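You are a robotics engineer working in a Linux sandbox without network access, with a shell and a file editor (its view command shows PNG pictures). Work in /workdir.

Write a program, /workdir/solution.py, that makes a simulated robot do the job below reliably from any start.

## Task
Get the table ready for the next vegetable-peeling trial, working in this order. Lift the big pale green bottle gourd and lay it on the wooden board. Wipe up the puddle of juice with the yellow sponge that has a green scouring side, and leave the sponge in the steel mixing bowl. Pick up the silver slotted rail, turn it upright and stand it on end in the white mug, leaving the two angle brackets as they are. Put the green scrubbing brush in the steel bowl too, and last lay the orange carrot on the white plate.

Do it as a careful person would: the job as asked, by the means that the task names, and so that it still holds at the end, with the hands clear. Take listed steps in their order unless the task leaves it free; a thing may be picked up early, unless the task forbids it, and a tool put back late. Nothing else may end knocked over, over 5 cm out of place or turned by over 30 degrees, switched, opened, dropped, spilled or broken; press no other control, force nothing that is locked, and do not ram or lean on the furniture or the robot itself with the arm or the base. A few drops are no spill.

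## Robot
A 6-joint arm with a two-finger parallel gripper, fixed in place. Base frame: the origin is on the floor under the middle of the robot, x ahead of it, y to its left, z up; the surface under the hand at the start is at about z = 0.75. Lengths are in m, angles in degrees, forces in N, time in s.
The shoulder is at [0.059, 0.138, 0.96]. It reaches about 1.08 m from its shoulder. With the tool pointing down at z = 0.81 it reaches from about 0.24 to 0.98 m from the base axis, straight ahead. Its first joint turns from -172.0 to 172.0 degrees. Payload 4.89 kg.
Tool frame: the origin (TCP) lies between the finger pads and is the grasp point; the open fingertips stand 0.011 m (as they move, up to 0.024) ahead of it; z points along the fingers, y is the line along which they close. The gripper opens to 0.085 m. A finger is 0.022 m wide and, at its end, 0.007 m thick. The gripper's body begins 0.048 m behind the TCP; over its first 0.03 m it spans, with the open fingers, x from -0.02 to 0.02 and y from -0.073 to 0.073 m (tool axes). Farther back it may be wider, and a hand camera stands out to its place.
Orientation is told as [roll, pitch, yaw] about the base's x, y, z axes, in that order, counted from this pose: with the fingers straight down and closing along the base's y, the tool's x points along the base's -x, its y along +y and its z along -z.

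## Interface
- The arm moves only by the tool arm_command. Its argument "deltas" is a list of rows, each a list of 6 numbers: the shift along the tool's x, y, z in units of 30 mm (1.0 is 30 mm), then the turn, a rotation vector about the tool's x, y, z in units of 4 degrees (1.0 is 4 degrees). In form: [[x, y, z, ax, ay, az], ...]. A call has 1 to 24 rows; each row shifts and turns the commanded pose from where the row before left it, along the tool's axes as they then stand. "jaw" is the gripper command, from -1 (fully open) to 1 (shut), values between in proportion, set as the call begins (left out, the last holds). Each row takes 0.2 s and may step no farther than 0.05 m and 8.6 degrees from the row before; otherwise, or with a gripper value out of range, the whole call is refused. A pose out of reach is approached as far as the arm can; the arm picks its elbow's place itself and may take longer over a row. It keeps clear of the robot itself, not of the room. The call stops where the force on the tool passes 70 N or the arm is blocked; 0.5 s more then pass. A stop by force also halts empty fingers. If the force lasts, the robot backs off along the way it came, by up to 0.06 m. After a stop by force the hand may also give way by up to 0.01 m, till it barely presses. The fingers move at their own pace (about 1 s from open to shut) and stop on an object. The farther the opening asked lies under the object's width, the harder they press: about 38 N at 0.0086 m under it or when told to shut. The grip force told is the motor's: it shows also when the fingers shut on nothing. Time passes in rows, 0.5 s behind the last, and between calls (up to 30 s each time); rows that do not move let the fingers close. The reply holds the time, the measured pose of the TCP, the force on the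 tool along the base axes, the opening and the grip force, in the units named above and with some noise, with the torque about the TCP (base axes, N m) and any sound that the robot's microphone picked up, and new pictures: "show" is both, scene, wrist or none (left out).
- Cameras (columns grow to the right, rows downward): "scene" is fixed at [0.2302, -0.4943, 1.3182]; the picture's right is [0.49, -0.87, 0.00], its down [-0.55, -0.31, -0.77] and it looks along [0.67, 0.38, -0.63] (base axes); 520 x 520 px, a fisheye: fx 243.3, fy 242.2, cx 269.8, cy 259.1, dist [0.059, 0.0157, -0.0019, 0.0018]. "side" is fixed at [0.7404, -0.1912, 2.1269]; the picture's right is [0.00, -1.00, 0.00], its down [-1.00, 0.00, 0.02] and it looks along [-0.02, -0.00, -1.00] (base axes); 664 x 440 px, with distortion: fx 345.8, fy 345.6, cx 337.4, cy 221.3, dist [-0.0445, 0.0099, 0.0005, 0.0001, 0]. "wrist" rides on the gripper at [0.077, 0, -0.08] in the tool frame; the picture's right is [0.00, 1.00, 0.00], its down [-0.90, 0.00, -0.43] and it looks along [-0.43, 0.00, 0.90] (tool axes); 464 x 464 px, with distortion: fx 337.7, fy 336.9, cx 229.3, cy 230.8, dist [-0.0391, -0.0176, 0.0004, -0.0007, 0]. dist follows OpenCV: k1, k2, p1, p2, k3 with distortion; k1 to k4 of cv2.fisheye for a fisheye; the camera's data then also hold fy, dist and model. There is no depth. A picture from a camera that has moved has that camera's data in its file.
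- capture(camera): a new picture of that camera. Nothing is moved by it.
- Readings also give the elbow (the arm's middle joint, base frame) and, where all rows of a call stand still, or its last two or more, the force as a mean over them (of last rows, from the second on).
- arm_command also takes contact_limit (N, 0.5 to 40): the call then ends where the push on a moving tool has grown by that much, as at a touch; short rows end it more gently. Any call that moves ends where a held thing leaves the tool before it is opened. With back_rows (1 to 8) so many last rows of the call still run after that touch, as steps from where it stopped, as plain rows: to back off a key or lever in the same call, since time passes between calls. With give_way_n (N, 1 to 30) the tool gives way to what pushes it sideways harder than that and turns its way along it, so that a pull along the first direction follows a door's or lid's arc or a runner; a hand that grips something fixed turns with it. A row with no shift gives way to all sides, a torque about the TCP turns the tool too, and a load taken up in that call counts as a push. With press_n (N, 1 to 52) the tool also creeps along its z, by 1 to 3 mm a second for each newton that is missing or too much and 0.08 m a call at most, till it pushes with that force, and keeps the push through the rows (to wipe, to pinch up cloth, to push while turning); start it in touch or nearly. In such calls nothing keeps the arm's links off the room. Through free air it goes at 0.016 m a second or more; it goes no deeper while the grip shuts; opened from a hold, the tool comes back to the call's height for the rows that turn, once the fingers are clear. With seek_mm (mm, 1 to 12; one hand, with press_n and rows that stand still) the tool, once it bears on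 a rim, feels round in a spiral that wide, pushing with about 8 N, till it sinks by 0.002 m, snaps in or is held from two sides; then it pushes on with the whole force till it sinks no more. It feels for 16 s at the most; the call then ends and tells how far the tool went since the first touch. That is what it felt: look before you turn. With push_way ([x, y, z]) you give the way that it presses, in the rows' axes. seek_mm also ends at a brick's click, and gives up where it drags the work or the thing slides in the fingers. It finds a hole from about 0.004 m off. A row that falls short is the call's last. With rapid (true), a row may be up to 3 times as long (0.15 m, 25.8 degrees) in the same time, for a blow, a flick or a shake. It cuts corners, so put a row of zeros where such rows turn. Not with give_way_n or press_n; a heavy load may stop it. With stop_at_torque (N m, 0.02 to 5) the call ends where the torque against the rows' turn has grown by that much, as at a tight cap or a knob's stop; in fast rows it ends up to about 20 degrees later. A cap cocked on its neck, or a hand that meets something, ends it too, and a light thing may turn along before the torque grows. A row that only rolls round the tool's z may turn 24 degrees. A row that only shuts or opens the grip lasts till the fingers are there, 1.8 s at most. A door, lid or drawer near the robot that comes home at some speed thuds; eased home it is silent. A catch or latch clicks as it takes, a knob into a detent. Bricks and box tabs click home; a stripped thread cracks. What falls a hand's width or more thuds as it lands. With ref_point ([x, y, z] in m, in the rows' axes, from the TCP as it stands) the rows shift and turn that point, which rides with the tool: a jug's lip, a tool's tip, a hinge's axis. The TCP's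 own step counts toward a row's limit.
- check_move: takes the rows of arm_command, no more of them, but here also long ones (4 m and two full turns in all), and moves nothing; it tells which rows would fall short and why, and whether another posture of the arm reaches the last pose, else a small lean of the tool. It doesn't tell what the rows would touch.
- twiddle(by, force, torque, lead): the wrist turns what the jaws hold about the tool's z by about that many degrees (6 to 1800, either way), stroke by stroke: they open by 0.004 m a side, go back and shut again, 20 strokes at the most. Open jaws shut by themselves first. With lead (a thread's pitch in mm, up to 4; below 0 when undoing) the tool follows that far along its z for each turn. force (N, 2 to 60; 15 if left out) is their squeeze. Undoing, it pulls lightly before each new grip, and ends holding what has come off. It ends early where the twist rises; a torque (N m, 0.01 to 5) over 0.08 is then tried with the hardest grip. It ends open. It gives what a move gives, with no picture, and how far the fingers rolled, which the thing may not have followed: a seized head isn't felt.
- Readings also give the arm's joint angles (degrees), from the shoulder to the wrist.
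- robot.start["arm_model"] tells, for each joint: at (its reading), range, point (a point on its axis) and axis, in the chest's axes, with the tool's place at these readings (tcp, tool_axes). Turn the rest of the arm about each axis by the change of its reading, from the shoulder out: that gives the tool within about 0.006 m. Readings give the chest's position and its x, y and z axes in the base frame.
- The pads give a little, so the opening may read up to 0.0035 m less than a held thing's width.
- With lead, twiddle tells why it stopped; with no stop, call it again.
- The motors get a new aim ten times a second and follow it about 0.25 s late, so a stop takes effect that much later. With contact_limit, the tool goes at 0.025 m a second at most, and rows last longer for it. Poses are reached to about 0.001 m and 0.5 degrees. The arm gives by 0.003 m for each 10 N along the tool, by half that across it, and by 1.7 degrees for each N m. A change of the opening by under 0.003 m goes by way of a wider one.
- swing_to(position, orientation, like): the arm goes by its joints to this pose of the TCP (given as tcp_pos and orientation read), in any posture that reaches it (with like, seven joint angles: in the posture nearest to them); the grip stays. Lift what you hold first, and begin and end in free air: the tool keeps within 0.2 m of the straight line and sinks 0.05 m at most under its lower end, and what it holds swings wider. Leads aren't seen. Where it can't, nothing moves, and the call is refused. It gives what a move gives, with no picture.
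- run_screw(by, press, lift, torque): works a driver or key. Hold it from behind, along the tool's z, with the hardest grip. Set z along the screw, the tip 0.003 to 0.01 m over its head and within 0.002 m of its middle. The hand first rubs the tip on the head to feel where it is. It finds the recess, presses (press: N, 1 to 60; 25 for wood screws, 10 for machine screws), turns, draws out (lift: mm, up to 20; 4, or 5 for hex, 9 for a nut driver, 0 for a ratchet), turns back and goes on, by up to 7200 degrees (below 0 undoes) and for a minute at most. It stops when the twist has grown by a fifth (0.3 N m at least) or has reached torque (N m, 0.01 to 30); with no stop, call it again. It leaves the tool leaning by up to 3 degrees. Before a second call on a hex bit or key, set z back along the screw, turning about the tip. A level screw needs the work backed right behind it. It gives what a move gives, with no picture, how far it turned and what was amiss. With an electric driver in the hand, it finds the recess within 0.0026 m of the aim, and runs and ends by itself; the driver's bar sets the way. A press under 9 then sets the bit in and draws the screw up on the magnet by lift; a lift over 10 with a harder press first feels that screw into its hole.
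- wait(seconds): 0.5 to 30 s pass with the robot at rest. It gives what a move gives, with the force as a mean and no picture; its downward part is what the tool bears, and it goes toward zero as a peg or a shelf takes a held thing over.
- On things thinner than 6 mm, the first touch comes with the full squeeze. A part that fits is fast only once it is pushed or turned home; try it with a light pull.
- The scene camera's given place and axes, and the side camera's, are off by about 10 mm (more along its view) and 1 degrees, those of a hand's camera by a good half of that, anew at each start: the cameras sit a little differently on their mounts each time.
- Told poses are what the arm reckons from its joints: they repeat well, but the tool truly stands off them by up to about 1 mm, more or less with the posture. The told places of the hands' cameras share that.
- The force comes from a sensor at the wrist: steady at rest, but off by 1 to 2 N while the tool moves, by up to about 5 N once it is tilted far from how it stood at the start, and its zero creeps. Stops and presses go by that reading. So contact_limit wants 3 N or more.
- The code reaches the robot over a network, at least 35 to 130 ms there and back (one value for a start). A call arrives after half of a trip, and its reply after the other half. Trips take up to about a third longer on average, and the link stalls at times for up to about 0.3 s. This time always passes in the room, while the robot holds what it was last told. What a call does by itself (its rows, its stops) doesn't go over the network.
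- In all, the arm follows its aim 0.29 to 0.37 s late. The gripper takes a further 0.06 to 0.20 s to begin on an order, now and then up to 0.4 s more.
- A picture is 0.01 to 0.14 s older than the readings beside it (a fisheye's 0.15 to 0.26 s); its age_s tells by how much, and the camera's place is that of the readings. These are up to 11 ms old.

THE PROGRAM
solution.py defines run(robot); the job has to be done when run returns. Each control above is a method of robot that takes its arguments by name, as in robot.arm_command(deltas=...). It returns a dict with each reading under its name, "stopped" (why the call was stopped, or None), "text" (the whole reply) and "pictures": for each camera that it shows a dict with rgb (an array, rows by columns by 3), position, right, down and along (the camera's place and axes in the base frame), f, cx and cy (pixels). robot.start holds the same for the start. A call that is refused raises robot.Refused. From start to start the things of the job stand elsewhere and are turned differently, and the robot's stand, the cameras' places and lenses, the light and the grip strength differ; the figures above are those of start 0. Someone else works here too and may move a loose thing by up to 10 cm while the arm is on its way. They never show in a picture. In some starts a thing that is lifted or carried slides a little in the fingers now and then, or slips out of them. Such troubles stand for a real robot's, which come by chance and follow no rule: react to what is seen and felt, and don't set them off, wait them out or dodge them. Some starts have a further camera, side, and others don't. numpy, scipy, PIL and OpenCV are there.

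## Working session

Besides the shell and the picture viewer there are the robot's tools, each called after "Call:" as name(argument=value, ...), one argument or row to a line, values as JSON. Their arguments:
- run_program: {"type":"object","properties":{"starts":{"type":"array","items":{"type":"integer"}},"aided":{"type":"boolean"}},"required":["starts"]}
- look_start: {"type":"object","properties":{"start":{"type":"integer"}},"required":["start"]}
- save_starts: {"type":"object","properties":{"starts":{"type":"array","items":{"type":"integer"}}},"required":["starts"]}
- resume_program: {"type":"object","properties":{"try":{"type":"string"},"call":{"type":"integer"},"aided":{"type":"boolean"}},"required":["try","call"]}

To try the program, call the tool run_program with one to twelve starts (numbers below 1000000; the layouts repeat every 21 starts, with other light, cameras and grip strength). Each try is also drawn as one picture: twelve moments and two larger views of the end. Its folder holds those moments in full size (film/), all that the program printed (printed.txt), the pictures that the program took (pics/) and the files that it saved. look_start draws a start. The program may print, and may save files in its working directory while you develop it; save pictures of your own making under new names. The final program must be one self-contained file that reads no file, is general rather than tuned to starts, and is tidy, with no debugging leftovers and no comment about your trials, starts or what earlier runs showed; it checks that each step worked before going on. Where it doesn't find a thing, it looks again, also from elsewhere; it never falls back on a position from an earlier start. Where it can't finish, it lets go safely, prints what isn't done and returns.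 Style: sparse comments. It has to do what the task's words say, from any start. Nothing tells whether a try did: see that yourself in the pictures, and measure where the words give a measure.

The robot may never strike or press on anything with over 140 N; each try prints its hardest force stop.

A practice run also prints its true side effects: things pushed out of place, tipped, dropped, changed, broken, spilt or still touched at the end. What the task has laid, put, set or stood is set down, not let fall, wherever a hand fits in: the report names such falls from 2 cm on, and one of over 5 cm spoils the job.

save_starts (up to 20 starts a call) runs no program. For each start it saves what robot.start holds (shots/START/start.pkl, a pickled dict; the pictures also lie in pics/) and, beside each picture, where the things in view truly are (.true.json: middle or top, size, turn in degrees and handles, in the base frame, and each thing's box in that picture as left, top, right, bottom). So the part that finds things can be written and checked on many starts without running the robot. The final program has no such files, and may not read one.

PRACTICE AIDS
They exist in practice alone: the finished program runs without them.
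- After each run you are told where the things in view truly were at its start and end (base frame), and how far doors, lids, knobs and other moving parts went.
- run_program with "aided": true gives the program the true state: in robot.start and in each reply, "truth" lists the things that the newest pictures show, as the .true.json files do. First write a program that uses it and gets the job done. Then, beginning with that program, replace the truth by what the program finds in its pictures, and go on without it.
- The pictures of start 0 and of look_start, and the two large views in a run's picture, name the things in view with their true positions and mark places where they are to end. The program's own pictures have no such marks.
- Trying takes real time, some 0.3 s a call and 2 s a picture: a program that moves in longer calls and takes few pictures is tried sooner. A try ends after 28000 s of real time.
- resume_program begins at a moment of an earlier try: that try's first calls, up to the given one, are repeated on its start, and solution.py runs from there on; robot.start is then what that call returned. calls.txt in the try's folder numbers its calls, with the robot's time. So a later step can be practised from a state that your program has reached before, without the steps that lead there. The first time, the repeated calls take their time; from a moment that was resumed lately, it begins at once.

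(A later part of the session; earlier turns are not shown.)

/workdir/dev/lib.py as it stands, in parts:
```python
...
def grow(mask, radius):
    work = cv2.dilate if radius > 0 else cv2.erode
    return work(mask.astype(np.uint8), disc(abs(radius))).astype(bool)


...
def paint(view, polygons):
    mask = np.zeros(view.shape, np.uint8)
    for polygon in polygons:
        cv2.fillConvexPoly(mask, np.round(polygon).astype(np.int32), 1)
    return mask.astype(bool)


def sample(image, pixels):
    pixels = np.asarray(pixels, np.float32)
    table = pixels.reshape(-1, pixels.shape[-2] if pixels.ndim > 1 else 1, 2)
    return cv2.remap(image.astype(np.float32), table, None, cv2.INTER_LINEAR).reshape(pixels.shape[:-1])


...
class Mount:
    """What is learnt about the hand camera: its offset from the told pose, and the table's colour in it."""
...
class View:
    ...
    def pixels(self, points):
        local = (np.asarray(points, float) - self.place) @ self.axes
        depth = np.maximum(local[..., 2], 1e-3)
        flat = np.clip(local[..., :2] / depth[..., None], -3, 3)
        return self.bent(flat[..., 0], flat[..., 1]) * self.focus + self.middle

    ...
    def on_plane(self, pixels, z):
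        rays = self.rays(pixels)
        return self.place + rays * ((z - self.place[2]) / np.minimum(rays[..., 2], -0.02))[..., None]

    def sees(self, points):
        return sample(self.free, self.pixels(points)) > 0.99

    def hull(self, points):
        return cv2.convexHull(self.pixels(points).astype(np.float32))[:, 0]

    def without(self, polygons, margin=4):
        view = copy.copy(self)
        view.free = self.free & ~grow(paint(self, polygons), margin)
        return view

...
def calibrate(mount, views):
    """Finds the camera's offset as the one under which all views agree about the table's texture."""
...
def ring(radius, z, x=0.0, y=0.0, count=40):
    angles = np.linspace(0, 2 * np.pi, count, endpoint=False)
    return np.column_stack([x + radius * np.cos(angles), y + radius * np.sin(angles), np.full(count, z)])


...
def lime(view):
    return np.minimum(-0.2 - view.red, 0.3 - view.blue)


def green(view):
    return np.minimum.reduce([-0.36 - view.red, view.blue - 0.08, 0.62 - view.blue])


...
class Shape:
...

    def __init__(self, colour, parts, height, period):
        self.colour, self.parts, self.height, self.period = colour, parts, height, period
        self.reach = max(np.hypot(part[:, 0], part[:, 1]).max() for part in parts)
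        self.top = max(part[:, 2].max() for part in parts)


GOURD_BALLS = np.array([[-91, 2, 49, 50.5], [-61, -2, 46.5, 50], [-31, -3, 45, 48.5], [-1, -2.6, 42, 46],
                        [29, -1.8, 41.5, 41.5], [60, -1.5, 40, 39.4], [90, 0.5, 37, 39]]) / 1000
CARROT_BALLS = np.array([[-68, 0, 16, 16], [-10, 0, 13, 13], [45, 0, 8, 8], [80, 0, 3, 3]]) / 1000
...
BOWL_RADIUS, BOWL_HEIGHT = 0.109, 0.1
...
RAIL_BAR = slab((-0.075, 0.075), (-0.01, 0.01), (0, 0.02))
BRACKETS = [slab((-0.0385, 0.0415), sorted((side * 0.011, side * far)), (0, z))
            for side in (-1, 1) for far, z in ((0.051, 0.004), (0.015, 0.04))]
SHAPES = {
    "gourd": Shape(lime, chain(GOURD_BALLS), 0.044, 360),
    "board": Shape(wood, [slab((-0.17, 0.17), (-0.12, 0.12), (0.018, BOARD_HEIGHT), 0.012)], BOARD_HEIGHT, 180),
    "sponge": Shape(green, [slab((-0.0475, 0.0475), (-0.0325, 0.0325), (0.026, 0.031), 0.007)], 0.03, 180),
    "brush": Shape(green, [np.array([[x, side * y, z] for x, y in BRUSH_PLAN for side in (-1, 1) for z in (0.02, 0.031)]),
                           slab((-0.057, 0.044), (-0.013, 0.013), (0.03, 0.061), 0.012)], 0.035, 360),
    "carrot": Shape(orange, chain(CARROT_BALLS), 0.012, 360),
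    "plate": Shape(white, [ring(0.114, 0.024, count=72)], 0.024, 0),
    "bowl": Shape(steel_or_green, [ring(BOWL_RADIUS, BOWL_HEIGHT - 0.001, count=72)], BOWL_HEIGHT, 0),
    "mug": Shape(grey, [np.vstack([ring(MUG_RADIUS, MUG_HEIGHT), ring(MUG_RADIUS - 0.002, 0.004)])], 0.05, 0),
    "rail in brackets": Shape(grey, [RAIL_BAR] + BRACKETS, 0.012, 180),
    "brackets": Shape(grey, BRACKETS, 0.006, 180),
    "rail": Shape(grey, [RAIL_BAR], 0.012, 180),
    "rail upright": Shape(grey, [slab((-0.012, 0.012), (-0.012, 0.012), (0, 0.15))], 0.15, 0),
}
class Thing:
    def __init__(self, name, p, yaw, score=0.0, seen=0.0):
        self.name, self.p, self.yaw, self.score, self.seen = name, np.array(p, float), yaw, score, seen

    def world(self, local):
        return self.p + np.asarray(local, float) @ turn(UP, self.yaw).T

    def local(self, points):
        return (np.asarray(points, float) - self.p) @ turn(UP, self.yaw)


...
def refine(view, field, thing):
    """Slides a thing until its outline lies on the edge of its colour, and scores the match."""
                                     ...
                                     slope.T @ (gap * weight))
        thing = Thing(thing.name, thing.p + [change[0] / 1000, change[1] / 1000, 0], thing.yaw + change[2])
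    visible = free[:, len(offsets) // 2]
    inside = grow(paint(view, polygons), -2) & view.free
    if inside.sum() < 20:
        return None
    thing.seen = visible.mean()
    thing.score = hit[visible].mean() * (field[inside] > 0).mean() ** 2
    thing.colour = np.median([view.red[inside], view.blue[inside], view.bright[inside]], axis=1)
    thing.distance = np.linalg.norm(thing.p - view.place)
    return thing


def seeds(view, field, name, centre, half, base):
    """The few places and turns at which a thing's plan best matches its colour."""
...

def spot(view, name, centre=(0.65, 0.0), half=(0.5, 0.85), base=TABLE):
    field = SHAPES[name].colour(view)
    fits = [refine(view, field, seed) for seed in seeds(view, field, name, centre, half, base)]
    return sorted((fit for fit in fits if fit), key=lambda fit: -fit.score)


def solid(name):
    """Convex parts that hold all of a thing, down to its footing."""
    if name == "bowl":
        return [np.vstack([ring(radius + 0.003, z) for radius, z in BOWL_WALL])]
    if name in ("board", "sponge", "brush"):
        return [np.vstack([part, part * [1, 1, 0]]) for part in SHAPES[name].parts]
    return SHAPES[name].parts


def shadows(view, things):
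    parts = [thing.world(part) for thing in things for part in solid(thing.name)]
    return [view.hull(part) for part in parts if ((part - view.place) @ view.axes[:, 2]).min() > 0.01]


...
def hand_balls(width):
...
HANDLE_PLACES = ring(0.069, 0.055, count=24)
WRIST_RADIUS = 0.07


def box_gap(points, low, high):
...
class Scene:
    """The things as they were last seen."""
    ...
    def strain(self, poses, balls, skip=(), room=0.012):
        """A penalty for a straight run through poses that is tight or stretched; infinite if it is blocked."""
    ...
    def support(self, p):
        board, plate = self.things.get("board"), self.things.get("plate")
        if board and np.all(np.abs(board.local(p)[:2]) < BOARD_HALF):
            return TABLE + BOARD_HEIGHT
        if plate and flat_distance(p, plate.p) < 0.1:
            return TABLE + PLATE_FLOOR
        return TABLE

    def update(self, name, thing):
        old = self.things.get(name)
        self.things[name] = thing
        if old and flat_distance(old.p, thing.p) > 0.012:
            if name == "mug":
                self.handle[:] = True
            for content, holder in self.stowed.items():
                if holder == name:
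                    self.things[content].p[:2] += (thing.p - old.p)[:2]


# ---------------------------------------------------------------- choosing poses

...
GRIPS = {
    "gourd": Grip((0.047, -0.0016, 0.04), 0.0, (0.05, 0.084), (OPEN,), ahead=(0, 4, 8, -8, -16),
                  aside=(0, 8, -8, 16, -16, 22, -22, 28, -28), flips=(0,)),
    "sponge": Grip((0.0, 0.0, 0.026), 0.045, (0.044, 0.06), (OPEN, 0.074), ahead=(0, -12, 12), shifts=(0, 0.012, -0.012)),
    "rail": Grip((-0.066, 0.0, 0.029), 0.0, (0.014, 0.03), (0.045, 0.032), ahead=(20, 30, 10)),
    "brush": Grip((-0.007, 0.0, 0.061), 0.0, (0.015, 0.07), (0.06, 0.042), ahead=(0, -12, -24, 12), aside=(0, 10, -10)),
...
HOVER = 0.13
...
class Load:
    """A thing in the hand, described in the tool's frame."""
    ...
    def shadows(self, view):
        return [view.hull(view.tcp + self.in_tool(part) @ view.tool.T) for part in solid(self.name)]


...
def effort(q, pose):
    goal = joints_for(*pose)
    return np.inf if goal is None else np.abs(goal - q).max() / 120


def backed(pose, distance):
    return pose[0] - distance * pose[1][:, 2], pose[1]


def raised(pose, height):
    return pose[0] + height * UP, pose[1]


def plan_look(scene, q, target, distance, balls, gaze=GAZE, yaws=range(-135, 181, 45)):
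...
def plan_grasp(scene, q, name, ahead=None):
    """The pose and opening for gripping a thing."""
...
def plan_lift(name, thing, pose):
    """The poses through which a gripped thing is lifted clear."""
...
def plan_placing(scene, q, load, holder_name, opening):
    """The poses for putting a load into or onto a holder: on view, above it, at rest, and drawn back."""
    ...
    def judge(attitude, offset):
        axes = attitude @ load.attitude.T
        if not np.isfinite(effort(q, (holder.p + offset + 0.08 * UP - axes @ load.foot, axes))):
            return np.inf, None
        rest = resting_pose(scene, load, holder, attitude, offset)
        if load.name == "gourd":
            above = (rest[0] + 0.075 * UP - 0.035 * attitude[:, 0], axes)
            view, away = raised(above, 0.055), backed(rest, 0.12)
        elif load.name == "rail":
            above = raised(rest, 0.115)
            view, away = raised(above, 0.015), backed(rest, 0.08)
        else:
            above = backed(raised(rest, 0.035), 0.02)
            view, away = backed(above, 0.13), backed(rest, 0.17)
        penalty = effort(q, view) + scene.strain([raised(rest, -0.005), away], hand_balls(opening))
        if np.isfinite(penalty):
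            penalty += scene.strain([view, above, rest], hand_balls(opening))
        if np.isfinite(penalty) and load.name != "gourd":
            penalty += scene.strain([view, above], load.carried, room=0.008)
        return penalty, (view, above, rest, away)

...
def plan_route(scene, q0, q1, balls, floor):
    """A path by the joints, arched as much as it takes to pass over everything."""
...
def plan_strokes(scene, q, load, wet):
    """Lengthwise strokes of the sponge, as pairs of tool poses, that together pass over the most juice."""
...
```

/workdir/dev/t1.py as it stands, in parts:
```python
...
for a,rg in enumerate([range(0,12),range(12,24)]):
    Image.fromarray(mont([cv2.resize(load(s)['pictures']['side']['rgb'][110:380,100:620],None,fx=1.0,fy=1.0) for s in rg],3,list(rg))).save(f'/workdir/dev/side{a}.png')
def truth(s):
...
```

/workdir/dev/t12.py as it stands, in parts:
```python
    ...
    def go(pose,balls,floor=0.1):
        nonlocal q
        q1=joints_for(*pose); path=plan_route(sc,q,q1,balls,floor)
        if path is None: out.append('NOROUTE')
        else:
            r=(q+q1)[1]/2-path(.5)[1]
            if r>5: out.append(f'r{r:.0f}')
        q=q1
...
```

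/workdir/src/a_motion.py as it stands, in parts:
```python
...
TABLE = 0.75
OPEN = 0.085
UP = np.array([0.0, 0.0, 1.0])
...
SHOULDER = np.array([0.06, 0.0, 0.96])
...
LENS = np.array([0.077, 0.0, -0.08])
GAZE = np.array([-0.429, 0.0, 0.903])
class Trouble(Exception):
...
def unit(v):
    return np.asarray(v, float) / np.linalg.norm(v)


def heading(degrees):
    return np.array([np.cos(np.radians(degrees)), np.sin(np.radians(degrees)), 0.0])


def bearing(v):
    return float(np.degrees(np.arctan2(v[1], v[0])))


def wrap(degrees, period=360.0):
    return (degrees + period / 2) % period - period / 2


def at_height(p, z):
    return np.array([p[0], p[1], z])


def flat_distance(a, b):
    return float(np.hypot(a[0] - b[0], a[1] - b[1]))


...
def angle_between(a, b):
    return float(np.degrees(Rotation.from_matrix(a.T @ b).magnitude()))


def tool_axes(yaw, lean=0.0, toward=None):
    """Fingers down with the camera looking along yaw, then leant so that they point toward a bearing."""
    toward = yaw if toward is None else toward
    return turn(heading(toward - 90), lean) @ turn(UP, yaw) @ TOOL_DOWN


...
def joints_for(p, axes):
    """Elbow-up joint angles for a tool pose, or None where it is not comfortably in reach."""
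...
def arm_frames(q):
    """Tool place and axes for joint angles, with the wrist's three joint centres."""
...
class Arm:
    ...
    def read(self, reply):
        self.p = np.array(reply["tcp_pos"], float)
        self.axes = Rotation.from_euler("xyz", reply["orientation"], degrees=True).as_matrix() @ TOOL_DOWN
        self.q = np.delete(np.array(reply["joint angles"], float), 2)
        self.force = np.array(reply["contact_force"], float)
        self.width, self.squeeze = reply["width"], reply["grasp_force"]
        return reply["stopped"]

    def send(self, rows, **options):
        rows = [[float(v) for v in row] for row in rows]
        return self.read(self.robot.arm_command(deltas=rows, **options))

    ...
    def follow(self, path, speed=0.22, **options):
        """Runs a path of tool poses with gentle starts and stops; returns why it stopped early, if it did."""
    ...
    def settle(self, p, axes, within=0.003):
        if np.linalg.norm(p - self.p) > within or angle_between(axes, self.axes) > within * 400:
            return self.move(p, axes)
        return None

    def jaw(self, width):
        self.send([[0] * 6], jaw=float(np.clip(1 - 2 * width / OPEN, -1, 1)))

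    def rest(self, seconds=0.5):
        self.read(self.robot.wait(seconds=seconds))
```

```bash
cd /workdir; python3 - <<'E'
p='src/a_motion.py'; s=open(p).read()
s=s.replace('''    def jaw(self''','''    def feel(self, p, axes, push=2.0, unloaded=None):
        """Creeps toward a pose until something pushes back; returns that push, or None on arrival."""
        unloaded = self.force if unloaded is None else unloaded
        for _ in range(6):
            before, felt = self.p, np.linalg.norm(self.force - unloaded)
            if not self.move(p, axes, contact_limit=float(max(4.0, push - felt))):
                return None
            if np.linalg.norm(self.force - unloaded) > push or np.linalg.norm(self.p - before) < 0.0005:
                break
        return self.force - unloaded

    def jaw(self''')
i=s.index('\n    def rest(')
s=s[:i]
open(p,'w').write(s)

p='src/d_plan.py'; s=open(p).read()
i=s.index('    def update(self'); j=s.index('# ---------------------------------------------------------------- choosing poses')
s=s[:i]+'''    def fits(self, view, name, centre, half):
        """The convincing matches for a thing in a view, near a place."""
        if name not in GRIPS:
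            view = view.without(shadows(view, [self.things[other] for other in GRIPS if other in self.things]))
        shapes = [name] if name != "rail" else ["rail in brackets", "rail"] if "brackets" in self.things else ["rail in brackets"]
        found = []
        for shape in shapes:
            field, old = SHAPES[shape].colour(view), self.things.get(name)
            starts = seeds(view, field, shape, centre, half, old.p[2] if old else TABLE)
            for start in starts + ([Thing(shape, old.p, old.yaw)] if old else []):
                fit = refine(view, field, start)
                if fit and name in GRIPS and abs(self.support(fit.p) - fit.p[2]) > 0.002:
                    level = SHAPES[shape].height * UP
                    p = view.on_plane(view.pixels(fit.p + level), self.support(fit.p) + level[2]) - level
                    fit = refine(view, field, Thing(shape, p, fit.yaw))
                if fit and SHAPES[shape].convinces(fit):
                    found.append(fit)
        return found

    def note(self, view, name, sought=False):
        """Updates a thing from a view and tells whether it was seen. A sought thing may be partly hidden."""
        old = self.things.get(name)
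        if old and not sought and not view.sees(old.p + SHAPES[old.name].height * UP):
            return False
        fits = self.fits(view, name, *((old.p, 0.13) if old else (TABLE_MIDDLE, TABLE_HALF)))
        fits = [fit for fit in fits if fit.seen > (0.35 if sought and old else 0.65)]
        if not fits:
            return False
        fit = max(fits, key=lambda fit: fit.score + 0.1 * fit.seen)
        moved = old is not None and flat_distance(old.p, fit.p) > 0.012
        if sought or not old or fit.merit > old.merit or (moved and fit.score > 0.87):
            self.things[name] = fit
            if moved and name == "mug":
                self.handle[:] = True
            for content, holder in self.stowed.items():
                if holder == name and old:
                    self.things[content].p[:2] += (fit.p - old.p)[:2]
            if fit.name == "rail in brackets":
                self.things["brackets"] = Thing("brackets", fit.p, fit.yaw)
        return True

    def refresh(self, view, names):
        for name in names:
            if name not in self.stowed:
                self.note(view, name)
        if "mug" in self.things and view.sees(self.things["mug"].p + 0.05 * UP):
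            bare = grow(view.table & view.free, -2)
            self.handle &= sample(bare, view.pixels(self.things["mug"].p + HANDLE_PLACES)) < 0.99


'''+s[j:]
s=s.replace('''            view, away = raised(above, 0.015), backed(rest, 0.08)
''','''            back = above[0] + 0.015 * UP - 0.16 * unit(axes[:, 2] * [1, 1, 0])
            view = min(((back + side * axes[:, 1], axes) for side in (-0.09, 0.09)), key=lambda pose: effort(q, pose))
            away = backed(rest, 0.09)
''')
s=s.replace('''        penalty = effort(q, view) + scene.strain([raised(rest, -0.005), away], hand_balls(opening))
        if np.isfinite(penalty):
            penalty += scene.strain([view, above, rest], hand_balls(opening))
''','''        skip = [holder_name] if holder_name in ("board", "plate") else []
        penalty = effort(q, view) + scene.strain([view, above, raised(rest, -0.004), away], hand_balls(opening), skip)
''')
s=s.replace("WRIST_RADIUS = 0.07\n","WRIST_RADIUS = 0.07\nTABLE_MIDDLE, TABLE_HALF = np.array([0.68, 0.0, TABLE]), (0.48, 0.85)\n")
open(p,'w').write(s)

p='src/c_shapes.py'; s=open(p).read()
i=s.index('def spot('); j=s.index('def solid(')
s=s[:i]+s[j:]
s=s.replace('''    def __init__(self, colour, parts, height, period):
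        self.colour, self.parts, self.height, self.period = colour, parts, height, period
''','''    def __init__(self, colour, parts, height, period, bright=(-2.0, 2.0), least=0.75):
        self.colour, self.parts, self.height, self.period = colour, parts, height, period
        self.bright, self.least = bright, least
''')
s=s.replace('''        self.top = max(part[:, 2].max() for part in parts)
''','''        self.top = max(part[:, 2].max() for part in parts)

    def convinces(self, fit):
        return fit.score > self.least and self.bright[0] < fit.bright < self.bright[1]
''')
s=s.replace('''    def __init__(self, name, p, yaw, score=0.0, seen=0.0):
        self.name, self.p, self.yaw, self.score, self.seen = name, np.array(p, float), yaw, score, seen
''','''    def __init__(self, name, p, yaw):
        self.name, self.p, self.yaw = name, np.array(p, float), yaw
        self.score = self.seen = self.bright = self.merit = 0.0
''')
s=s.replace('''    thing.colour = np.median([view.red[inside], view.blue[inside], view.bright[inside]], axis=1)
    thing.distance = np.linalg.norm(thing.p - view.place)
''','''    thing.bright = np.median(view.bright[inside])
    thing.merit = thing.score + 0.5 * thing.seen - 0.4 * np.linalg.norm(thing.p - view.place)
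''')
s=s.replace('0.007)], 0.03, 180),','0.007)], 0.03, 180, (-2.0, -0.2)),')
s=s.replace('0.012)], 0.035, 360),','0.012)], 0.035, 360, (-0.45, 2.0), 0.7),')
s=s.replace('count=72)], BOWL_HEIGHT, 0),','count=72)], BOWL_HEIGHT, 0, (-2.0, 0.15), 0.65),')
s=s.replace('[RAIL_BAR] + BRACKETS, 0.012, 180),','[RAIL_BAR] + BRACKETS, 0.012, 180, least=0.65),')
s=s.replace('[RAIL_BAR], 0.012, 180),','[RAIL_BAR], 0.012, 180, least=0.65),')
open(p,'w').write(s)
E
cat > src/e_job.py <<'E'


# ---------------------------------------------------------------- the job

NAMES = ("gourd", "sponge", "brush", "carrot", "rail", "board", "plate", "bowl", "mug")
RELEASE = {"gourd": OPEN, "sponge": 0.072, "rail": 0.05, "brush": 0.05, "carrot": 0.05}
SEARCH_PLACES = [at_height(SHOULDER, TABLE) + reach * heading(way)
                 for reach, ways in ((0.4, (-55, -10, 35)), (0.68, (-50, -20, 10, 40)), (0.92, (-40, -20, 0, 20, 40)))
                 for way in ways]
ATTEMPTS = 5


class Job:
    def __init__(self, robot):
        self.robot, self.arm = robot, Arm(robot)
        self.mount, self.scene = Mount(), Scene()
        self.load = None
        self.last_seen = {}
        self.puddle = None
        self.wet = None

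    # ---- going about

    def balls(self):
        hand = hand_balls(self.arm.width)
        return np.vstack([hand, self.load.carried]) if self.load else hand

    def grips(self, name):
        least, most = GRIPS[name].held
        return least < self.arm.width < most and self.arm.squeeze > 2.5

    def check(self, stopped=None):
        if self.load and not self.grips(self.load.name):
            name, self.load = self.load.name, None
            self.last_seen[name] = at_height(self.arm.p, TABLE)
            raise Trouble(f"the {name} slipped out of the fingers")
        if stopped:
            raise Trouble(stopped)

    def move(self, pose, speed=0.15):
        self.check(self.arm.move(*pose, speed=speed))

    def feel(self, pose, **options):
        push = self.arm.feel(*pose, **options)
        self.check()
        return push

    def travel(self, pose, floor=0.11):
        path = plan_route(self.scene, self.arm.q, joints_for(*pose), self.balls(), floor)
        if path is None:
            raise Trouble("there is no free way for the hand")
        self.check(self.arm.follow(lambda s: arm_frames(path(s))[:2]) or self.arm.settle(*pose))

    def rise(self):
        """Takes the hand up and out of whatever it was doing."""
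        arm = self.arm
        if not self.load and arm.width < 0.04:
            arm.jaw(0.045)
        height = TABLE + 0.2 - arm.p[2]
        if height > 0.01:
            inward = -heading(bearing(arm.p - SHOULDER))
            poses = [(arm.p + height * (UP + share * inward), arm.axes) for share in (0, 0.3, 0.6, -0.3)]
            pose = next((pose for pose in poses if joints_for(*pose) is not None), poses[0])
            arm.move(*pose, speed=0.1)
        if not self.load:
            arm.jaw(OPEN)

    # ---- looking

    def snap(self):
        picture = self.robot.capture(camera="wrist")["pictures"]["wrist"]
        view = View(picture, self.mount, self.arm.p, self.arm.axes, self.arm.width)
        return view.without(self.load.shadows(view), 8) if self.load else view

    def look(self, sought=None):
        """Takes a picture, updates the known things in it, and tells whether the sought one is among them."""
        self.view = self.snap()
        self.scene.refresh(self.view, [name for name in NAMES if name in self.scene.things and name != sought])
        return sought is not None and self.scene.note(self.view, sought, sought=True)

    def look_at(self, target, distance, sought=None):
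        gaze = unit([-0.05, 0, 1]) if self.load else GAZE
        pose = plan_look(self.scene, self.arm.q, target, distance, self.balls(), gaze)
        if pose is None:
            return False
        self.travel(pose)
        return self.look(sought)

    def survey(self):
        foot = at_height(SHOULDER, TABLE)
        overhead = [(foot + 0.48 * heading(way) + 0.47 * UP, tool_axes(way, -8)) for way in (36, 6, -24, -54)]
        crosswise = [(foot + reach * heading(way) - axes @ (GAZE * distance + LENS), axes) for reach, way, distance, axes in (
            (0.88, 30, 0.45, tool_axes(90, 20, 30)), (0.56, -5, 0.38, tool_axes(80)),
            (0.56, -5, 0.38, tool_axes(-100)), (0.92, -28, 0.5, tool_axes(-90, 24, -28)))]
        poses = [overhead[0], crosswise[0], crosswise[1], overhead[1], overhead[2], crosswise[2], crosswise[3], overhead[3]]
        views = []
        for pose in sorted([poses, poses[::-1]], key=lambda order: effort(self.arm.q, order[0]))[0]:
            self.travel(pose, floor=0.15)
            views.append(self.snap())
        calibrate(self.mount, views)
        for view in views:
            self.scene.refresh(view, NAMES)
        for name in NAMES:
            if name not in self.scene.things:
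                self.search(name)
        patches = [patch for view in views for patch in self.juice(view, TABLE_MIDDLE, TABLE_HALF)[:1]]
        self.puddle = max(patches, key=len, default=None)

    def search(self, name):
        """Looks for a thing where it last was, then all over the table."""
        old = self.scene.things.pop(name, None)
        near = at_height(old.p, TABLE) if old else self.last_seen.get(name)
        places = sorted(SEARCH_PLACES, key=lambda place: flat_distance(place, self.arm.p if near is None else near))
        for place in ([] if near is None else [near]) + places:
            if self.look_at(place, 0.45, name):
                return
        raise Trouble(f"the {name} is not to be seen")

    def juice(self, view, centre, half):
        return juice(view, centre, half, self.scene.things.values())[0]

    # ---- picking up and setting down

    def pick(self, name, ahead=None):
        arm, scene = self.arm, self.scene
        if self.load:
            return
        scene.stowed.pop(name, None)
        grasp = None
        for _ in range(ATTEMPTS):
            if name not in scene.things:
                self.search(name)
            grasp = plan_grasp(scene, arm.q, name, ahead)
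            if grasp is None:
                raise Trouble(f"there is no room to grip the {name}")
            hover = backed(grasp[0], HOVER)
            if np.linalg.norm(hover[0] - arm.p) < 0.015 and angle_between(hover[1], arm.axes) < 15 and self.sighted:
                break
            self.travel(hover)
            self.sighted = self.look(name)
            if not self.sighted:
                self.search(name)
        else:
            raise Trouble(f"the {name} cannot be made out from above")
        self.sighted = False
        pose, opening, thing = grasp
        if opening < OPEN:
            arm.jaw(opening)
        self.move(backed(pose, 0.06), speed=0.12)
        if self.feel(pose, push=4.0) is not None and np.linalg.norm(arm.p - pose[0]) > 0.004:
            self.move(hover)
            raise Trouble(f"the fingers met something on the way to the {name}")
        arm.jaw(GRIPS[name].shut)
        if not self.grips(name):
            arm.jaw(opening)
            self.move(hover)
            raise Trouble(f"the fingers missed the {name}")
        self.load = Load(name, thing, arm.p, arm.axes)
        del scene.things[name]
        first, top = plan_lift(name, thing, pose)
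        self.move(first, speed=0.05)
        self.move(top, speed=0.1)

    def aim(self, holder):
        """Goes to where the holder is in view and plans the placing on a fresh sight of it."""
        arm, name = self.arm, self.load.name
        sighted = False
        for _ in range(ATTEMPTS):
            if holder not in self.scene.things:
                self.search(holder)
            plan = plan_placing(self.scene, arm.q, self.load, holder, RELEASE[name])
            if plan is None:
                raise Trouble(f"there is no room to put the {name} down")
            if sighted and np.linalg.norm(plan[0][0] - arm.p) < 0.04 and angle_between(plan[0][1], arm.axes) < 25:
                return plan
            self.travel(plan[0], floor=0.04 if name == "gourd" else 0.11)
            sighted = name == "gourd" or self.look(holder)
            if not sighted:
                self.search(holder)
        raise Trouble(f"the {holder} cannot be made out")

    def put(self, holder):
        """Lowers the load onto a holder until it rests there, lets go and draws back."""
        arm, load = self.arm, self.load
        view, above, rest, away = self.aim(holder)
        self.move(above, speed=0.12)
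        hanging = arm.force
        if load.name == "gourd":
            self.move(raised(rest, 0.015), speed=0.04)
            self.feel(raised(rest, -0.035), push=15.0, unloaded=hanging)
        else:
            push = self.feel(raised(rest, -0.03))
            if push is None or arm.p[2] - rest[0][2] > 0.025:
                self.move(above)
                self.move(view)
                raise Trouble(f"the {load.name} did not come to rest where the {holder} should bear it")
        placed = load.thing(arm.p, arm.axes)
        if load.name == "rail":
            placed = Thing("rail upright", placed.p - 0.075 * UP, 0.0)
        self.scene.things[load.name], self.scene.stowed[load.name] = placed, holder
        self.load = None
        arm.jaw(RELEASE[load.name])
        self.move((away[0] + arm.p - rest[0], away[1]), speed=0.1)
        arm.jaw(OPEN)

    def confirm_on(self, name, holder, reach):
        """Sees afresh that a thing lies on a flat holder, near enough to its middle."""
        scene = self.scene
        del scene.stowed[name]
        if not (self.look_at(scene.things[holder].p, 0.45, name) and scene.note(self.view, holder, sought=True)):
            self.search(name)
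            self.search(holder)
        if np.any(np.abs(scene.things[holder].local(scene.things[name].p)[:2]) > reach):
            raise Trouble(f"the {name} does not lie well on the {holder}")
        scene.stowed[name] = holder

    def confirm_in(self, name, holder, reach):
        """Sees afresh that the holder stands round the place where a thing was let go."""
        scene = self.scene
        placed = scene.things[name].p.copy()
        if not (self.look(holder) or self.look_at(scene.things[holder].p, 0.4, holder)):
            self.search(holder)
        inside = flat_distance(placed, scene.things[holder].p) < reach
        if holder == "bowl":
            mouth = paint(self.view, [self.view.hull(scene.things[holder].world(ring(BOWL_RADIUS, BOWL_HEIGHT)))])
            inside &= (np.maximum(green(self.view), lime(self.view))[mouth] > 0).mean() > 0.03
        if not inside:
            del scene.things[name], scene.stowed[name]
            self.last_seen[name] = at_height(placed, TABLE)
            raise Trouble(f"the {name} is not in the {holder}")

    # ---- the steps

    def lay_gourd(self):
        self.pick("gourd")
        self.put("board")
        self.confirm_on("gourd", "board", (0.06, 0.05))

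    def find_puddle(self):
        places = [] if self.puddle is None else [self.puddle.mean(0)]
        for place in places + SEARCH_PLACES:
            self.look_at(place, 0.34)
            patches = self.juice(self.view, place, 0.1 if places and place is places[0] else 0.25)
            if patches and len(patches[0]) > 100:
                return np.vstack([patch for patch in patches if flat_distance(patch.mean(0), patches[0].mean(0)) < 0.06])
        raise Trouble("no puddle is to be seen")

    def juice_left(self):
        middle = self.puddle.mean(0)
        self.look_at(middle, 0.3)
        patches = [patch for patch in self.juice(self.view, middle, 0.1)
                   if np.linalg.norm(self.puddle - patch.mean(0), axis=1).min() < 0.008]
        hidden = self.wet[~self.view.sees(self.wet)]
        return np.vstack(patches + [hidden])

    def rub(self, strokes):
        arm = self.arm
        self.travel(raised(strokes[0][0], 0.05), floor=0.07)
        for start, end in strokes:
            self.move(raised(start, 0.018), speed=0.12)
            self.feel(raised(start, -0.012), push=1.0)
            count = int(np.ceil(flat_distance(start[0], end[0]) / 0.014))
            row = [*(arm.axes.T @ at_height(end[0] - arm.p, 0) / count / 0.03), 0, 0, 0]
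            self.check(arm.send([[0] * 6] + [row] * count, press_n=4.0, push_way=[float(v) for v in -arm.axes[2]]))
            self.move((arm.p + 0.018 * UP, arm.axes))
        self.move((arm.p + 0.07 * UP, arm.axes))

    def wipe(self):
        if self.wet is None:
            self.wet = self.puddle = self.find_puddle()
        self.pick("sponge")
        for _ in range(ATTEMPTS):
            strokes = plan_strokes(self.scene, self.arm.q, self.load, self.wet)
            if not strokes:
                break
            self.rub(strokes)
            self.wet = self.juice_left()
            if len(self.wet) < 0.01 * len(self.puddle):
                return
        if len(self.wet) > 0.1 * len(self.puddle):
            raise Trouble("juice is left on the table")

    def stow_sponge(self):
        self.pick("sponge")
        self.put("bowl")
        self.confirm_in("sponge", "bowl", 0.06)

    def stand_rail(self):
        self.pick("rail")
        self.put("mug")
        self.confirm_in("rail", "mug", 0.035)

    def stow_brush(self):
        beyond = flat_distance(self.scene.things["bowl"].p, SHOULDER) - 0.88
        self.pick("brush", ahead=-np.clip(170 * beyond, 0, 24))
        self.put("bowl")
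        self.confirm_in("brush", "bowl", 0.06)

    def lay_carrot(self):
        self.pick("carrot")
        self.put("plate")
        self.confirm_on("carrot", "plate", 0.045)

    def attempt(self, step):
        for _ in range(ATTEMPTS):
            try:
                step()
                return True
            except (Trouble, self.robot.Refused) as trouble:
                print(f"Trouble: {trouble}.")
                self.rise()
        return False

    def let_go(self):
        """Sets what is still in the hand back where it came from."""
        try:
            if self.load:
                origin = self.load.origin
                self.travel(raised(origin, 0.11), floor=0.04)
                self.feel(raised(origin, -0.02), push=15.0 if self.load.name == "gourd" else 2.0)
                self.arm.jaw(RELEASE[self.load.name])
                self.load = None
                self.move(backed((self.arm.p, self.arm.axes), 0.08))
        except (Trouble, self.robot.Refused) as trouble:
            print(f"Trouble: {trouble}.")
        self.rise()


def run(robot):
    job = Job(robot)
    job.sighted = False
    steps = [("finding the things", job.survey), ("gourd on the board", job.lay_gourd), ("puddle wiped up", job.wipe),
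             ("sponge in the bowl", job.stow_sponge), ("rail upright in the mug", job.stand_rail),
             ("brush in the bowl", job.stow_brush), ("carrot on the plate", job.lay_carrot)]
    while steps and job.attempt(steps[0][1]):
        print(f"Done: {steps.pop(0)[0]}.")
    job.let_go()
    if steps:
        print("Not done: " + ", ".join(label for label, _ in steps) + ".")
E
cat > dev/debug.py <<'E'


# ---- dev only
import time as _time, pickle as _pickle
_T = {}
_N = [0]
_cpu = _time.process_time
def _fmt(v, n=3): return '[' + ' '.join(f'{x:.{n}f}' for x in v) + ']'
def _truth(r):
    seen = {}
    for t in r.get('truth') or []:
        n = t['name']; seen[n] = seen.get(n, 0) + 1
        if n == 'angle bracket': continue
        c = np.array(t.get('centre', t.get('top')))
        if n not in _T or np.linalg.norm(_T[n][0] - c) > 0.004 or abs(wrap(_T[n][1] - t.get('yaw', 0))) > 4:
            print(f"      TRUTH {n} {_fmt(c)} yaw {t.get('yaw')} tilt {t.get('tilt')}")
            _T[n] = (c, t.get('yaw', 0))
_read = Arm.read
def _read2(self, r):
    s = _read(self, r)
    import sys
    f = sys._getframe(1); names = []
    while f and f.f_code.co_name not in ('run', 'attempt'):
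        if f.f_code.co_name not in ('send', 'follow', '<lambda>') and not f.f_code.co_name.startswith('_'): names.append(f.f_code.co_name)
        f = f.f_back
    print(f"{_N[0]:3d} t{r['time_s']:.1f} {'/'.join(names[::-1][:4])} p{_fmt(r['tcp_pos'], 4)} o{_fmt(r['orientation'], 0)} F{_fmt(r['contact_force'], 1)} M{_fmt(r['moment'], 2)} w{r['width']} g{r['grasp_force']} {(s or '')[:90]} {r.get('sound') or ''}")
    _N[0] += 1
    _truth(r)
    return s
Arm.read = _read2
_snap = Job.snap
_LOG = []
def _snap2(self):
    cap = self.robot.capture
    class R:
        def capture(_, camera):
            r = cap(camera=camera); print(f"{_N[0]:3d} t{r['time_s']:.1f} snap"); _truth(r); return r
    robot, self.robot = self.robot, R()
    try: v = _snap(self)
    finally: self.robot = robot
    _LOG.append(dict(n=_N[0], p=self.arm.p, axes=self.arm.axes, width=self.arm.width, error=self.mount.error, colour=self.mount.table_colour,
                     load=self.load and dict(self.load.__dict__), things={k: (t.name, t.p.copy(), t.yaw) for k, t in self.scene.things.items()}, stowed=dict(self.scene.stowed)))
    _pickle.dump(_LOG, open('log.pkl', 'wb'))
    _N[0] += 1
    return v
Job.snap = _snap2
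_note = Scene.note
def _note2(self, view, name, sought=False):
    old = self.things.get(name)
    ok = _note(self, view, name, sought)
    t = self.things.get(name)
    if t is not old and (sought or old is None or flat_distance(old.p, t.p) > 0.006):
        print(f"      {'sought' if sought else 'note'} {t.name} {_fmt(t.p, 4)} yaw {t.yaw:.1f} score {t.score:.2f} seen {t.seen:.2f} br {t.bright:.2f}" + (f" shift {flat_distance(old.p, t.p) * 1000:.1f}" if old else ''))
    elif sought: print(f"      MISSED {name}")
    return ok
Scene.note = _note2
_left = Job.juice_left
def _left2(self):
    w = _left(self); print(f"      juice left {len(w)} of {len(self.puddle)}"); return w
Job.juice_left = _left2
E
cat > dev/build.sh <<'E'
cd /workdir; cat src/[a-z]_*.py > dev/lib.py
if [ "$1" = debug ]; then cat dev/lib.py dev/debug.py > solution.py; fi
if [ "$1" = final ]; then cp dev/lib.py solution.py; fi
E
sh dev/build.sh debug; cd dev; python3 t12.py | cut -c1-260 | head -30; python3 - <<'E'
from lib import *
foot = at_height(SHOULDER, TABLE)
for reach, way, distance, axes in ((0.88, 30, 0.45, tool_axes(90, 20, 30)), (0.56, -5, 0.38, tool_axes(80)),
            (0.56, -5, 0.38, tool_axes(-100)), (0.92, -28, 0.5, tool_axes(-90, 24, -28))):
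    p=foot + reach * heading(way) - axes @ (GAZE * distance + LENS); print(p.round(2),joints_for(p,axes), np.degrees(np.arccos(-(axes@GAZE)[2])))
E
head -20 /workdir/runs/006_start0/calls.txt
```

```text
0 |gou l0 o85 g99 > t0 z0.816 g33 e135 0.0s |spo l0 o85 g57 strokes2 0.6s > t16 z0.793 g15 e24 0.7s |rai l20 o45 g12 > t90 z0.897 g36 e66 0.1s |bru l12 o60 g99 > t8 z0.856 g41 e30 0.1s |car l12 o55 g99 > t0 z0.787 g6 e116 0.1s
1 |gou l0 o85 g99 > t0 z0.816 g33 e138 0.0s |spo l0 o85 g32 strokes2 0.6s > t24 z0.796 g13 e21 0.8s |rai l10 o45 g13 > t90 z0.897 g37 e57 0.1s |bru l24 o60 g76 > t8 z0.859 g44 e29 0.1s |car l0 o55 g99 > t0 z0.786 g6 e114 0.1s
2 |gou l0 o85 g88 > t0 z0.816 g33 e128 0.0s |spo l0 o85 g16 strokes4 0.6s > t8 z0.798 g14 e32 1.1s |rai l20 o45 g12 > t90 z0.897 g36 e92 0.1s |bru l12 o60 g84 > t8 z0.857 g40 e36 0.1s |car l9 o55 g99 > t0 z0.788 g3 e127 0.1s
3 |gou l0 o85 g99 > t0 z0.816 g33 e125 0.0s |spo l0 o85 g70 strokes2 0.6s > t32 z0.804 g3 e21 1.1s |rai l20 o45 g14 > t90 z0.897 g36 e53 0.1s |bru l24 o60 g36 > t16 z0.865 g37 e20 0.1s |car l0 o55 g99 > t0 z0.786 g6 e108 0.1s
4 |gou l0 o85 g99 > t0 z0.816 g33 e132 0.0s |spo l0 o85 g19 strokes2 0.6s > t16 z0.792 g16 e37 0.8s |rai l20 o45 g12 > t90 z0.897 g36 e75 0.1s |bru l12 o60 g74 > t8 z0.857 g40 e33 0.2s |car l0 o55 g99 > t0 z0.786 g6 e129 0.1s
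5 |gou l0 o85 g99 > t0 z0.816 g33 e128 0.0s |spo l0 o85 g59 strokes2 0.6s > t0 z0.794 g12 e51 1.0s |rai l20 o45 g12 > t90 z0.897 g36 e55 0.1s |bru l24 o60 g30 > t0 z0.851 g37 e58 0.1s |car l12 o55 g99 > t0 z0.787 g6 e137 0.1s
6 |gou l0 o85 g99 > t0 z0.816 g33 e128 0.0s |spo l0 o85 g6 strokes2 0.6s > t0 z0.792 g15 e58 1.0s |rai l20 o45 g12 > t90 z0.897 g36 e111 0.1s |bru l12 o60 g8 > t0 z0.851 g38 e64 0.1s |car l0 o55 g99 > t0 z0.786 g6 e107 0.1s
7 |gou l8 o85 g99 > t0 z0.816 g32 e107 0.0s |spo l0 o85 g74 strokes2 0.6s > t0 z0.792 g15 e42 1.0s |rai l20 o45 g14 r10 > t90 z0.897 g36 e78 0.1s |bru l0 o60 g48 > t0 z0.851 g39 e48 0.4s |car l12 o55 g99 > t0 z0.787 g6 e122 0.1s
8 |gou l0 o85 g99 > t0 z0.816 g33 e129 0.0s |spo l0 o85 g4 strokes2 0.6s > t16 z0.801 g12 e27 1.0s |rai l20 o45 g14 r10 > t90 z0.897 g36 e80 0.1s |bru l12 o60 g41 > t8 z0.857 g41 e25 0.1s |car l0 o55 g99 > t0 z0.786 g6 e109 0.1s
9 |gou l0 o85 g99 > t0 z0.816 g33 e114 0.0s |spo l0 o85 g19 strokes2 0.6s > t16 z0.793 g13 e25 0.9s |rai l20 o45 g14 r6 > t90 z0.897 g36 e59 0.1s |bru l12 o60 g96 > t8 z0.859 g45 e27 0.1s |car l0 o55 g88 > t0 z0.786 g6 e131 0.1s
10 |gou l0 o85 g99 > t0 z0.816 g33 e135 0.0s |spo l0 o85 g76 strokes2 0.6s > t16 z0.793 g14 e32 0.8s |rai l20 o45 g12 > t90 z0.897 g36 e64 0.1s |bru l12 o60 g32 > t8 z0.857 g42 e40 0.1s |car l32 o55 g99 > t0 z0.787 g6 e101 0.1s
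11 |gou l4 o85 g99 > t0 z0.816 g33 e120 0.0s |spo l0 o85 g44 strokes2 0.6s > t24 z0.803 g13 e21 1.0s |rai l20 o45 g14 r6 > t90 z0.897 g36 e67 0.1s |bru l24 o60 g75 > t8 z0.859 g45 e21 0.1s |car l22 o55 g99 > t0 z0.793 g3 e104 0.1s
12 |gou l0 o85 g99 > t0 z0.816 g33 e132 0.0s |spo l0 o85 g15 strokes2 0.6s > t8 z0.788 g12 e42 0.8s |rai l20 o45 g12 > t90 z0.897 g36 e83 0.1s |bru l0 o60 g97 > t8 z0.856 g40 e42 0.2s |car l0 o55 g99 > t0 z0.786 g6 e117 0.1s
13 |gou l4 o85 g99 > t0 z0.816 g33 e113 0.0s |spo l0 o85 g90 strokes2 0.6s > t24 z0.802 g12 e25 1.0s |rai l20 o45 g14 r6 > t90 z0.897 g36 e57 0.1s |bru l24 o60 g58 > t8 z0.859 g35 e25 0.1s |car l18 o55 g99 > t0 z0.792 g3 e120 0.1s
14 |gou l11 o85 g99 > t0 z0.816 g26 e113 0.0s |spo l0 o85 g41 strokes2 0.6s > t32 z0.804 g3 e15 1.1s |rai l20 o45 g14 r6 > t90 z0.897 g36 e44 0.1s |bru l24 o60 g99 > t16 z0.861 g16 e24 0.2s |car l24 o55 g90 > t0 z0.788 g6 e106 0.1s
15 |gou l0 o85 g99 > t0 z0.816 g33 e142 0.0s |spo l0 o85 g18 strokes2 0.7s > t8 z0.798 g16 e34 0.9s |rai l20 o45 g12 > t90 z0.897 g36 e80 0.1s |bru l12 o60 g76 > t0 z0.851 g38 e34 0.1s |car l0 o55 g99 > t0 z0.786 g6 e104 0.1s
16 |gou l0 o85 g99 > t0 z0.816 g33 e132 0.0s |spo l0 o85 g57 strokes2 0.6s > t8 z0.798 g15 e33 0.9s |rai l20 o45 g12 > t90 z0.897 g36 e56 0.1s |bru l24 o60 g45 > t0 z0.851 g37 e40 0.2s |car l32 o55 g99 > t0 z0.787 g6 e136 0.1s
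17 |gou l4 o85 g99 > t0 z0.816 g33 e117 0.0s |spo l0 o85 g65 strokes2 0.6s > t24 z0.803 g13 e21 1.0s |rai l20 o45 g14 r10 > t90 z0.897 g36 e66 0.1s |bru l24 o60 g61 > t16 z0.864 g19 e28 0.1s |car l0 o55 g99 > t0 z0.786 g6 e107 0.1s
18 |gou l4 o85 g99 > t0 z0.816 g33 e118 0.0s |spo l0 o85 g63 strokes2 0.6s > t24 z0.796 g14 e25 0.8s |rai l20 o45 g14 > t90 z0.897 g36 e51 0.1s |bru l24 o60 g70 > t0 z0.851 g37 e24 0.1s |car l9 o55 g99 > t0 z0.788 g3 e110 0.1s
19 |gou l0 o85 g99 > t0 z0.816 g33 e125 0.0s |spo l0 o85 g69 strokes2 0.6s > t16 z0.793 g14 e23 0.8s |rai l10 o45 g13 > t90 z0.897 g37 e68 0.1s |bru l12 o60 g16 > t8 z0.857 g42 e34 0.1s |car l0 o55 g99 > t0 z0.786 g6 e114 0.1s
20 |gou l0 o85 g99 > t0 z0.816 g33 e128 0.0s |spo l0 o85 g72 strokes2 0.6s > t8 z0.787 g12 e44 1.0s |rai l20 o45 g12 > t90 z0.897 g36 e91 0.1s |bru l12 o60 g23 > t0 z0.851 g38 e40 0.1s |car l32 o55 g99 > t0 z0.787 g6 e123 0.1s
[0.73 0.27 1.04] [  8.84731979  21.79322802  86.42286075 126.96570044  82.91050741
 -79.98077016] 39.17872534553882
[ 0.6  -0.13  1.01] [ -27.68316964    9.60458417   98.82133019  108.42591436   90.
 -107.68316964] 25.444750545397817
[0.63 0.04 1.01] [ -9.91505621  11.57556408  96.43691989 108.01248397  90.
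  90.08494379] 25.4447505453978
[ 0.74 -0.23  1.06] [-29.182603    19.69680472  87.60688738 131.2991572   89.51902053
  60.91961302] 42.01124843659449
1 3.1 s arm_command
2 3.2 s capture
3 6.6 s arm_command
4 9.8 s arm_command
5 12.4 s arm_command
6 12.5 s capture
7 15.7 s arm_command
8 15.8 s capture
9 18.1 s arm_command
10 19.3 s arm_command
11 21.5 s arm_command
12 23.8 s arm_command
13 23.9 s capture
14 26.1 s arm_command
15 27.3 s arm_command
16 29.4 s arm_command
17 31.8 s arm_command
18 31.9 s capture
19 34.0 s arm_command
20 35.4 s arm_command
```

Call:
run_program(
  starts=[0],
  aided=true,
)

```text
start 0: the program crashed; ended at 2 s after 2 calls; force stops 0; side effects: sponge was laid on the spill, not wiped over it; picture: runs/008_start0/film.png
truly, at the start (base frame, m): bottle gourd middle [0.818, 0.052, 0.794], turned -29.0 degrees; board top [0.45, 0.2, 0.772], turned -90.0 degrees; sponge middle [0.571, -0.133, 0.766]; steel mixing bowl middle [0.876, -0.531, 0.8], turned -97.0 degrees; slotted rail middle [0.719, -0.228, 0.76], turned -90.0 degrees; mug middle [0.668, -0.5, 0.797], turned -16.0 degrees; vegetable brush middle [0.454, -0.14, 0.782], turned 102.0 degrees; carrot middle [0.833, 0.513, 0.766], turned -143.0 degrees; dinner plate middle [0.4, -0.525, 0.762], turned 136.0 degrees; wooden board middle [0.45, 0.2, 0.761], turned -90.0 degrees
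truly, at the end (base frame, m): bottle gourd middle [0.818, 0.052, 0.794], turned -29.0 degrees; board top [0.45, 0.2, 0.772], turned -90.0 degrees; sponge middle [0.571, -0.133, 0.766]; steel mixing bowl middle [0.876, -0.531, 0.8], turned -97.0 degrees; slotted rail middle [0.719, -0.228, 0.76], turned -90.0 degrees; mug middle [0.668, -0.5, 0.797], turned -16.0 degrees; vegetable brush middle [0.454, -0.14, 0.782], turned 102.0 degrees; carrot middle [0.833, 0.513, 0.766], turned -143.0 degrees; dinner plate middle [0.4, -0.525, 0.762], turned 136.0 degrees
  0 t0.0  p[0.4425 0.1368 1.1608] o[-0 0 0] F[0.0 0.0 0.0] M[0.00 0.00 0.00] w0.0851 g0.0  
      TRUTH bottle gourd [0.818 0.052 0.794] yaw -29.0 tilt 4
      TRUTH board [0.450 0.200 0.772] yaw -90.0 tilt None
      TRUTH sponge [0.571 -0.133 0.766] yaw None tilt None
      TRUTH steel mixing bowl [0.876 -0.531 0.800] yaw -97.0 tilt 0
      TRUTH slotted rail [0.719 -0.228 0.760] yaw -90.0 tilt 0
      TRUTH mug [0.668 -0.500 0.797] yaw -16.0 tilt 0
      TRUTH vegetable brush [0.454 -0.140 0.782] yaw 102.0 tilt 0
      TRUTH carrot [0.833 0.513 0.766] yaw -143.0 tilt 0
      TRUTH dinner plate [0.400 -0.525 0.762] yaw 136.0 tilt 0
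      TRUTH wooden board [0.450 0.200 0.761] yaw -90.0 tilt 0
  1 t2.3 survey/travel p[0.4485 0.2823 1.2200] o[0 8 36] F[-0.1 -0.1 -0.3] M[0.01 -0.01 0.00] w0.0851 g0.0  
Traceback (most recent call last):
  File "solution.py", line 1338, in run
    while steps and job.attempt(steps[0][1]):
                    ~~~~~~~~~~~^^^^^^^^^^^^^
  File "solution.py", line 1310, in attempt
    step()
    ~~~~^^
  File "solution.py", line 1102, in survey
    views.append(self.snap())
                 ~~~~~~~~~^^
  File "solution.py", line 1381, in _snap2
    try: v = _snap(self)
             ~~~~~^^^^^^
  File "solution.py", line 1074, in snap
    picture = self.robot.capture(camera="wrist")["pictures"]["wrist"]
              ~~~~~~~~~~~~~~~~~~^^^^^^^^^^^^^^^^
  File "solution.py", line 1379, in capture
    r = cap(camera=camera); print(f"{_N[0]:3d} t{r['time_s']:.1f} snap"); _truth(r); return r
                                                 ~^^^^^^^^^^
KeyError: 'time_s'
```

```bash
cd /workdir; python3 - <<'E'
p='dev/debug.py'; s=open(p).read()
s=s.replace('''print(f"{_N[0]:3d} t{r['time_s']:.1f} snap")''','''print(f"{_N[0]:3d} snap")''')
s=s.replace('print(','_say(')
s=s.replace("_T = {}\n","""_T = {}
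_print = print
def _say(*a):
    with open('log.txt', 'a') as f: _print(*a, file=f)
def print(*a):
    _say('>>>', *a)
    if not str(a[0]).startswith('Done'): _print(*a)
""")
open(p,'w').write(s)
E
sh dev/build.sh debug; wc -l src/*
```

```text
  180 src/a_motion.py
  199 src/b_camera.py
  237 src/c_shapes.py
  387 src/d_plan.py
  339 src/e_job.py
 1342 total
```

Call:
run_program(
  starts=[0],
  aided=true,
)

```text
start 0: the program crashed; ended at 234 s after 131 calls; force stops 0; side effects: sponge was dropped, not set down; sponge was let fall 15 cm into its place; picture: runs/009_start0/film.png
truly, at the start (base frame, m): bottle gourd middle [0.818, 0.052, 0.794], turned -29.0 degrees; board top [0.45, 0.2, 0.772], turned -90.0 degrees; sponge middle [0.571, -0.133, 0.766]; steel mixing bowl middle [0.876, -0.531, 0.8], turned -97.0 degrees; slotted rail middle [0.719, -0.228, 0.76], turned -90.0 degrees; mug middle [0.668, -0.5, 0.797], turned -16.0 degrees; vegetable brush middle [0.454, -0.14, 0.782], turned 102.0 degrees; carrot middle [0.833, 0.513, 0.766], turned -143.0 degrees; dinner plate middle [0.4, -0.525, 0.762], turned 136.0 degrees; wooden board middle [0.45, 0.2, 0.761], turned -90.0 degrees
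truly, at the end (base frame, m): bottle gourd middle [0.449, 0.197, 0.816], turned -91.0 degrees; board top [0.449, 0.2, 0.772], turned -90.0 degrees; sponge middle [0.876, -0.523, 0.774]; steel mixing bowl middle [0.876, -0.531, 0.8], turned -97.0 degrees; slotted rail middle [0.65, -0.494, 0.832], turned -50.0 degrees; mug middle [0.668, -0.5, 0.797], turned -16.0 degrees; vegetable brush middle [0.878, -0.54, 0.819], turned 0.0 degrees; carrot middle [0.833, 0.513, 0.766], turned -143.0 degrees; dinner plate middle [0.4, -0.525, 0.762], turned 136.0 degrees
Trouble: the bowl is not to be seen.
Traceback (most recent call last):
  File "solution.py", line 1338, in run
    while steps and job.attempt(steps[0][1]):
                    ~~~~~~~~~~~^^^^^^^^^^^^^
  File "solution.py", line 1310, in attempt
    step()
    ~~~~^^
  File "solution.py", line 1297, in stow_brush
    beyond = flat_distance(self.scene.things["bowl"].p, SHOULDER) - 0.88
                           ~~~~~~~~~~~~~~~~~^^^^^^^^
KeyError: 'bowl'
```

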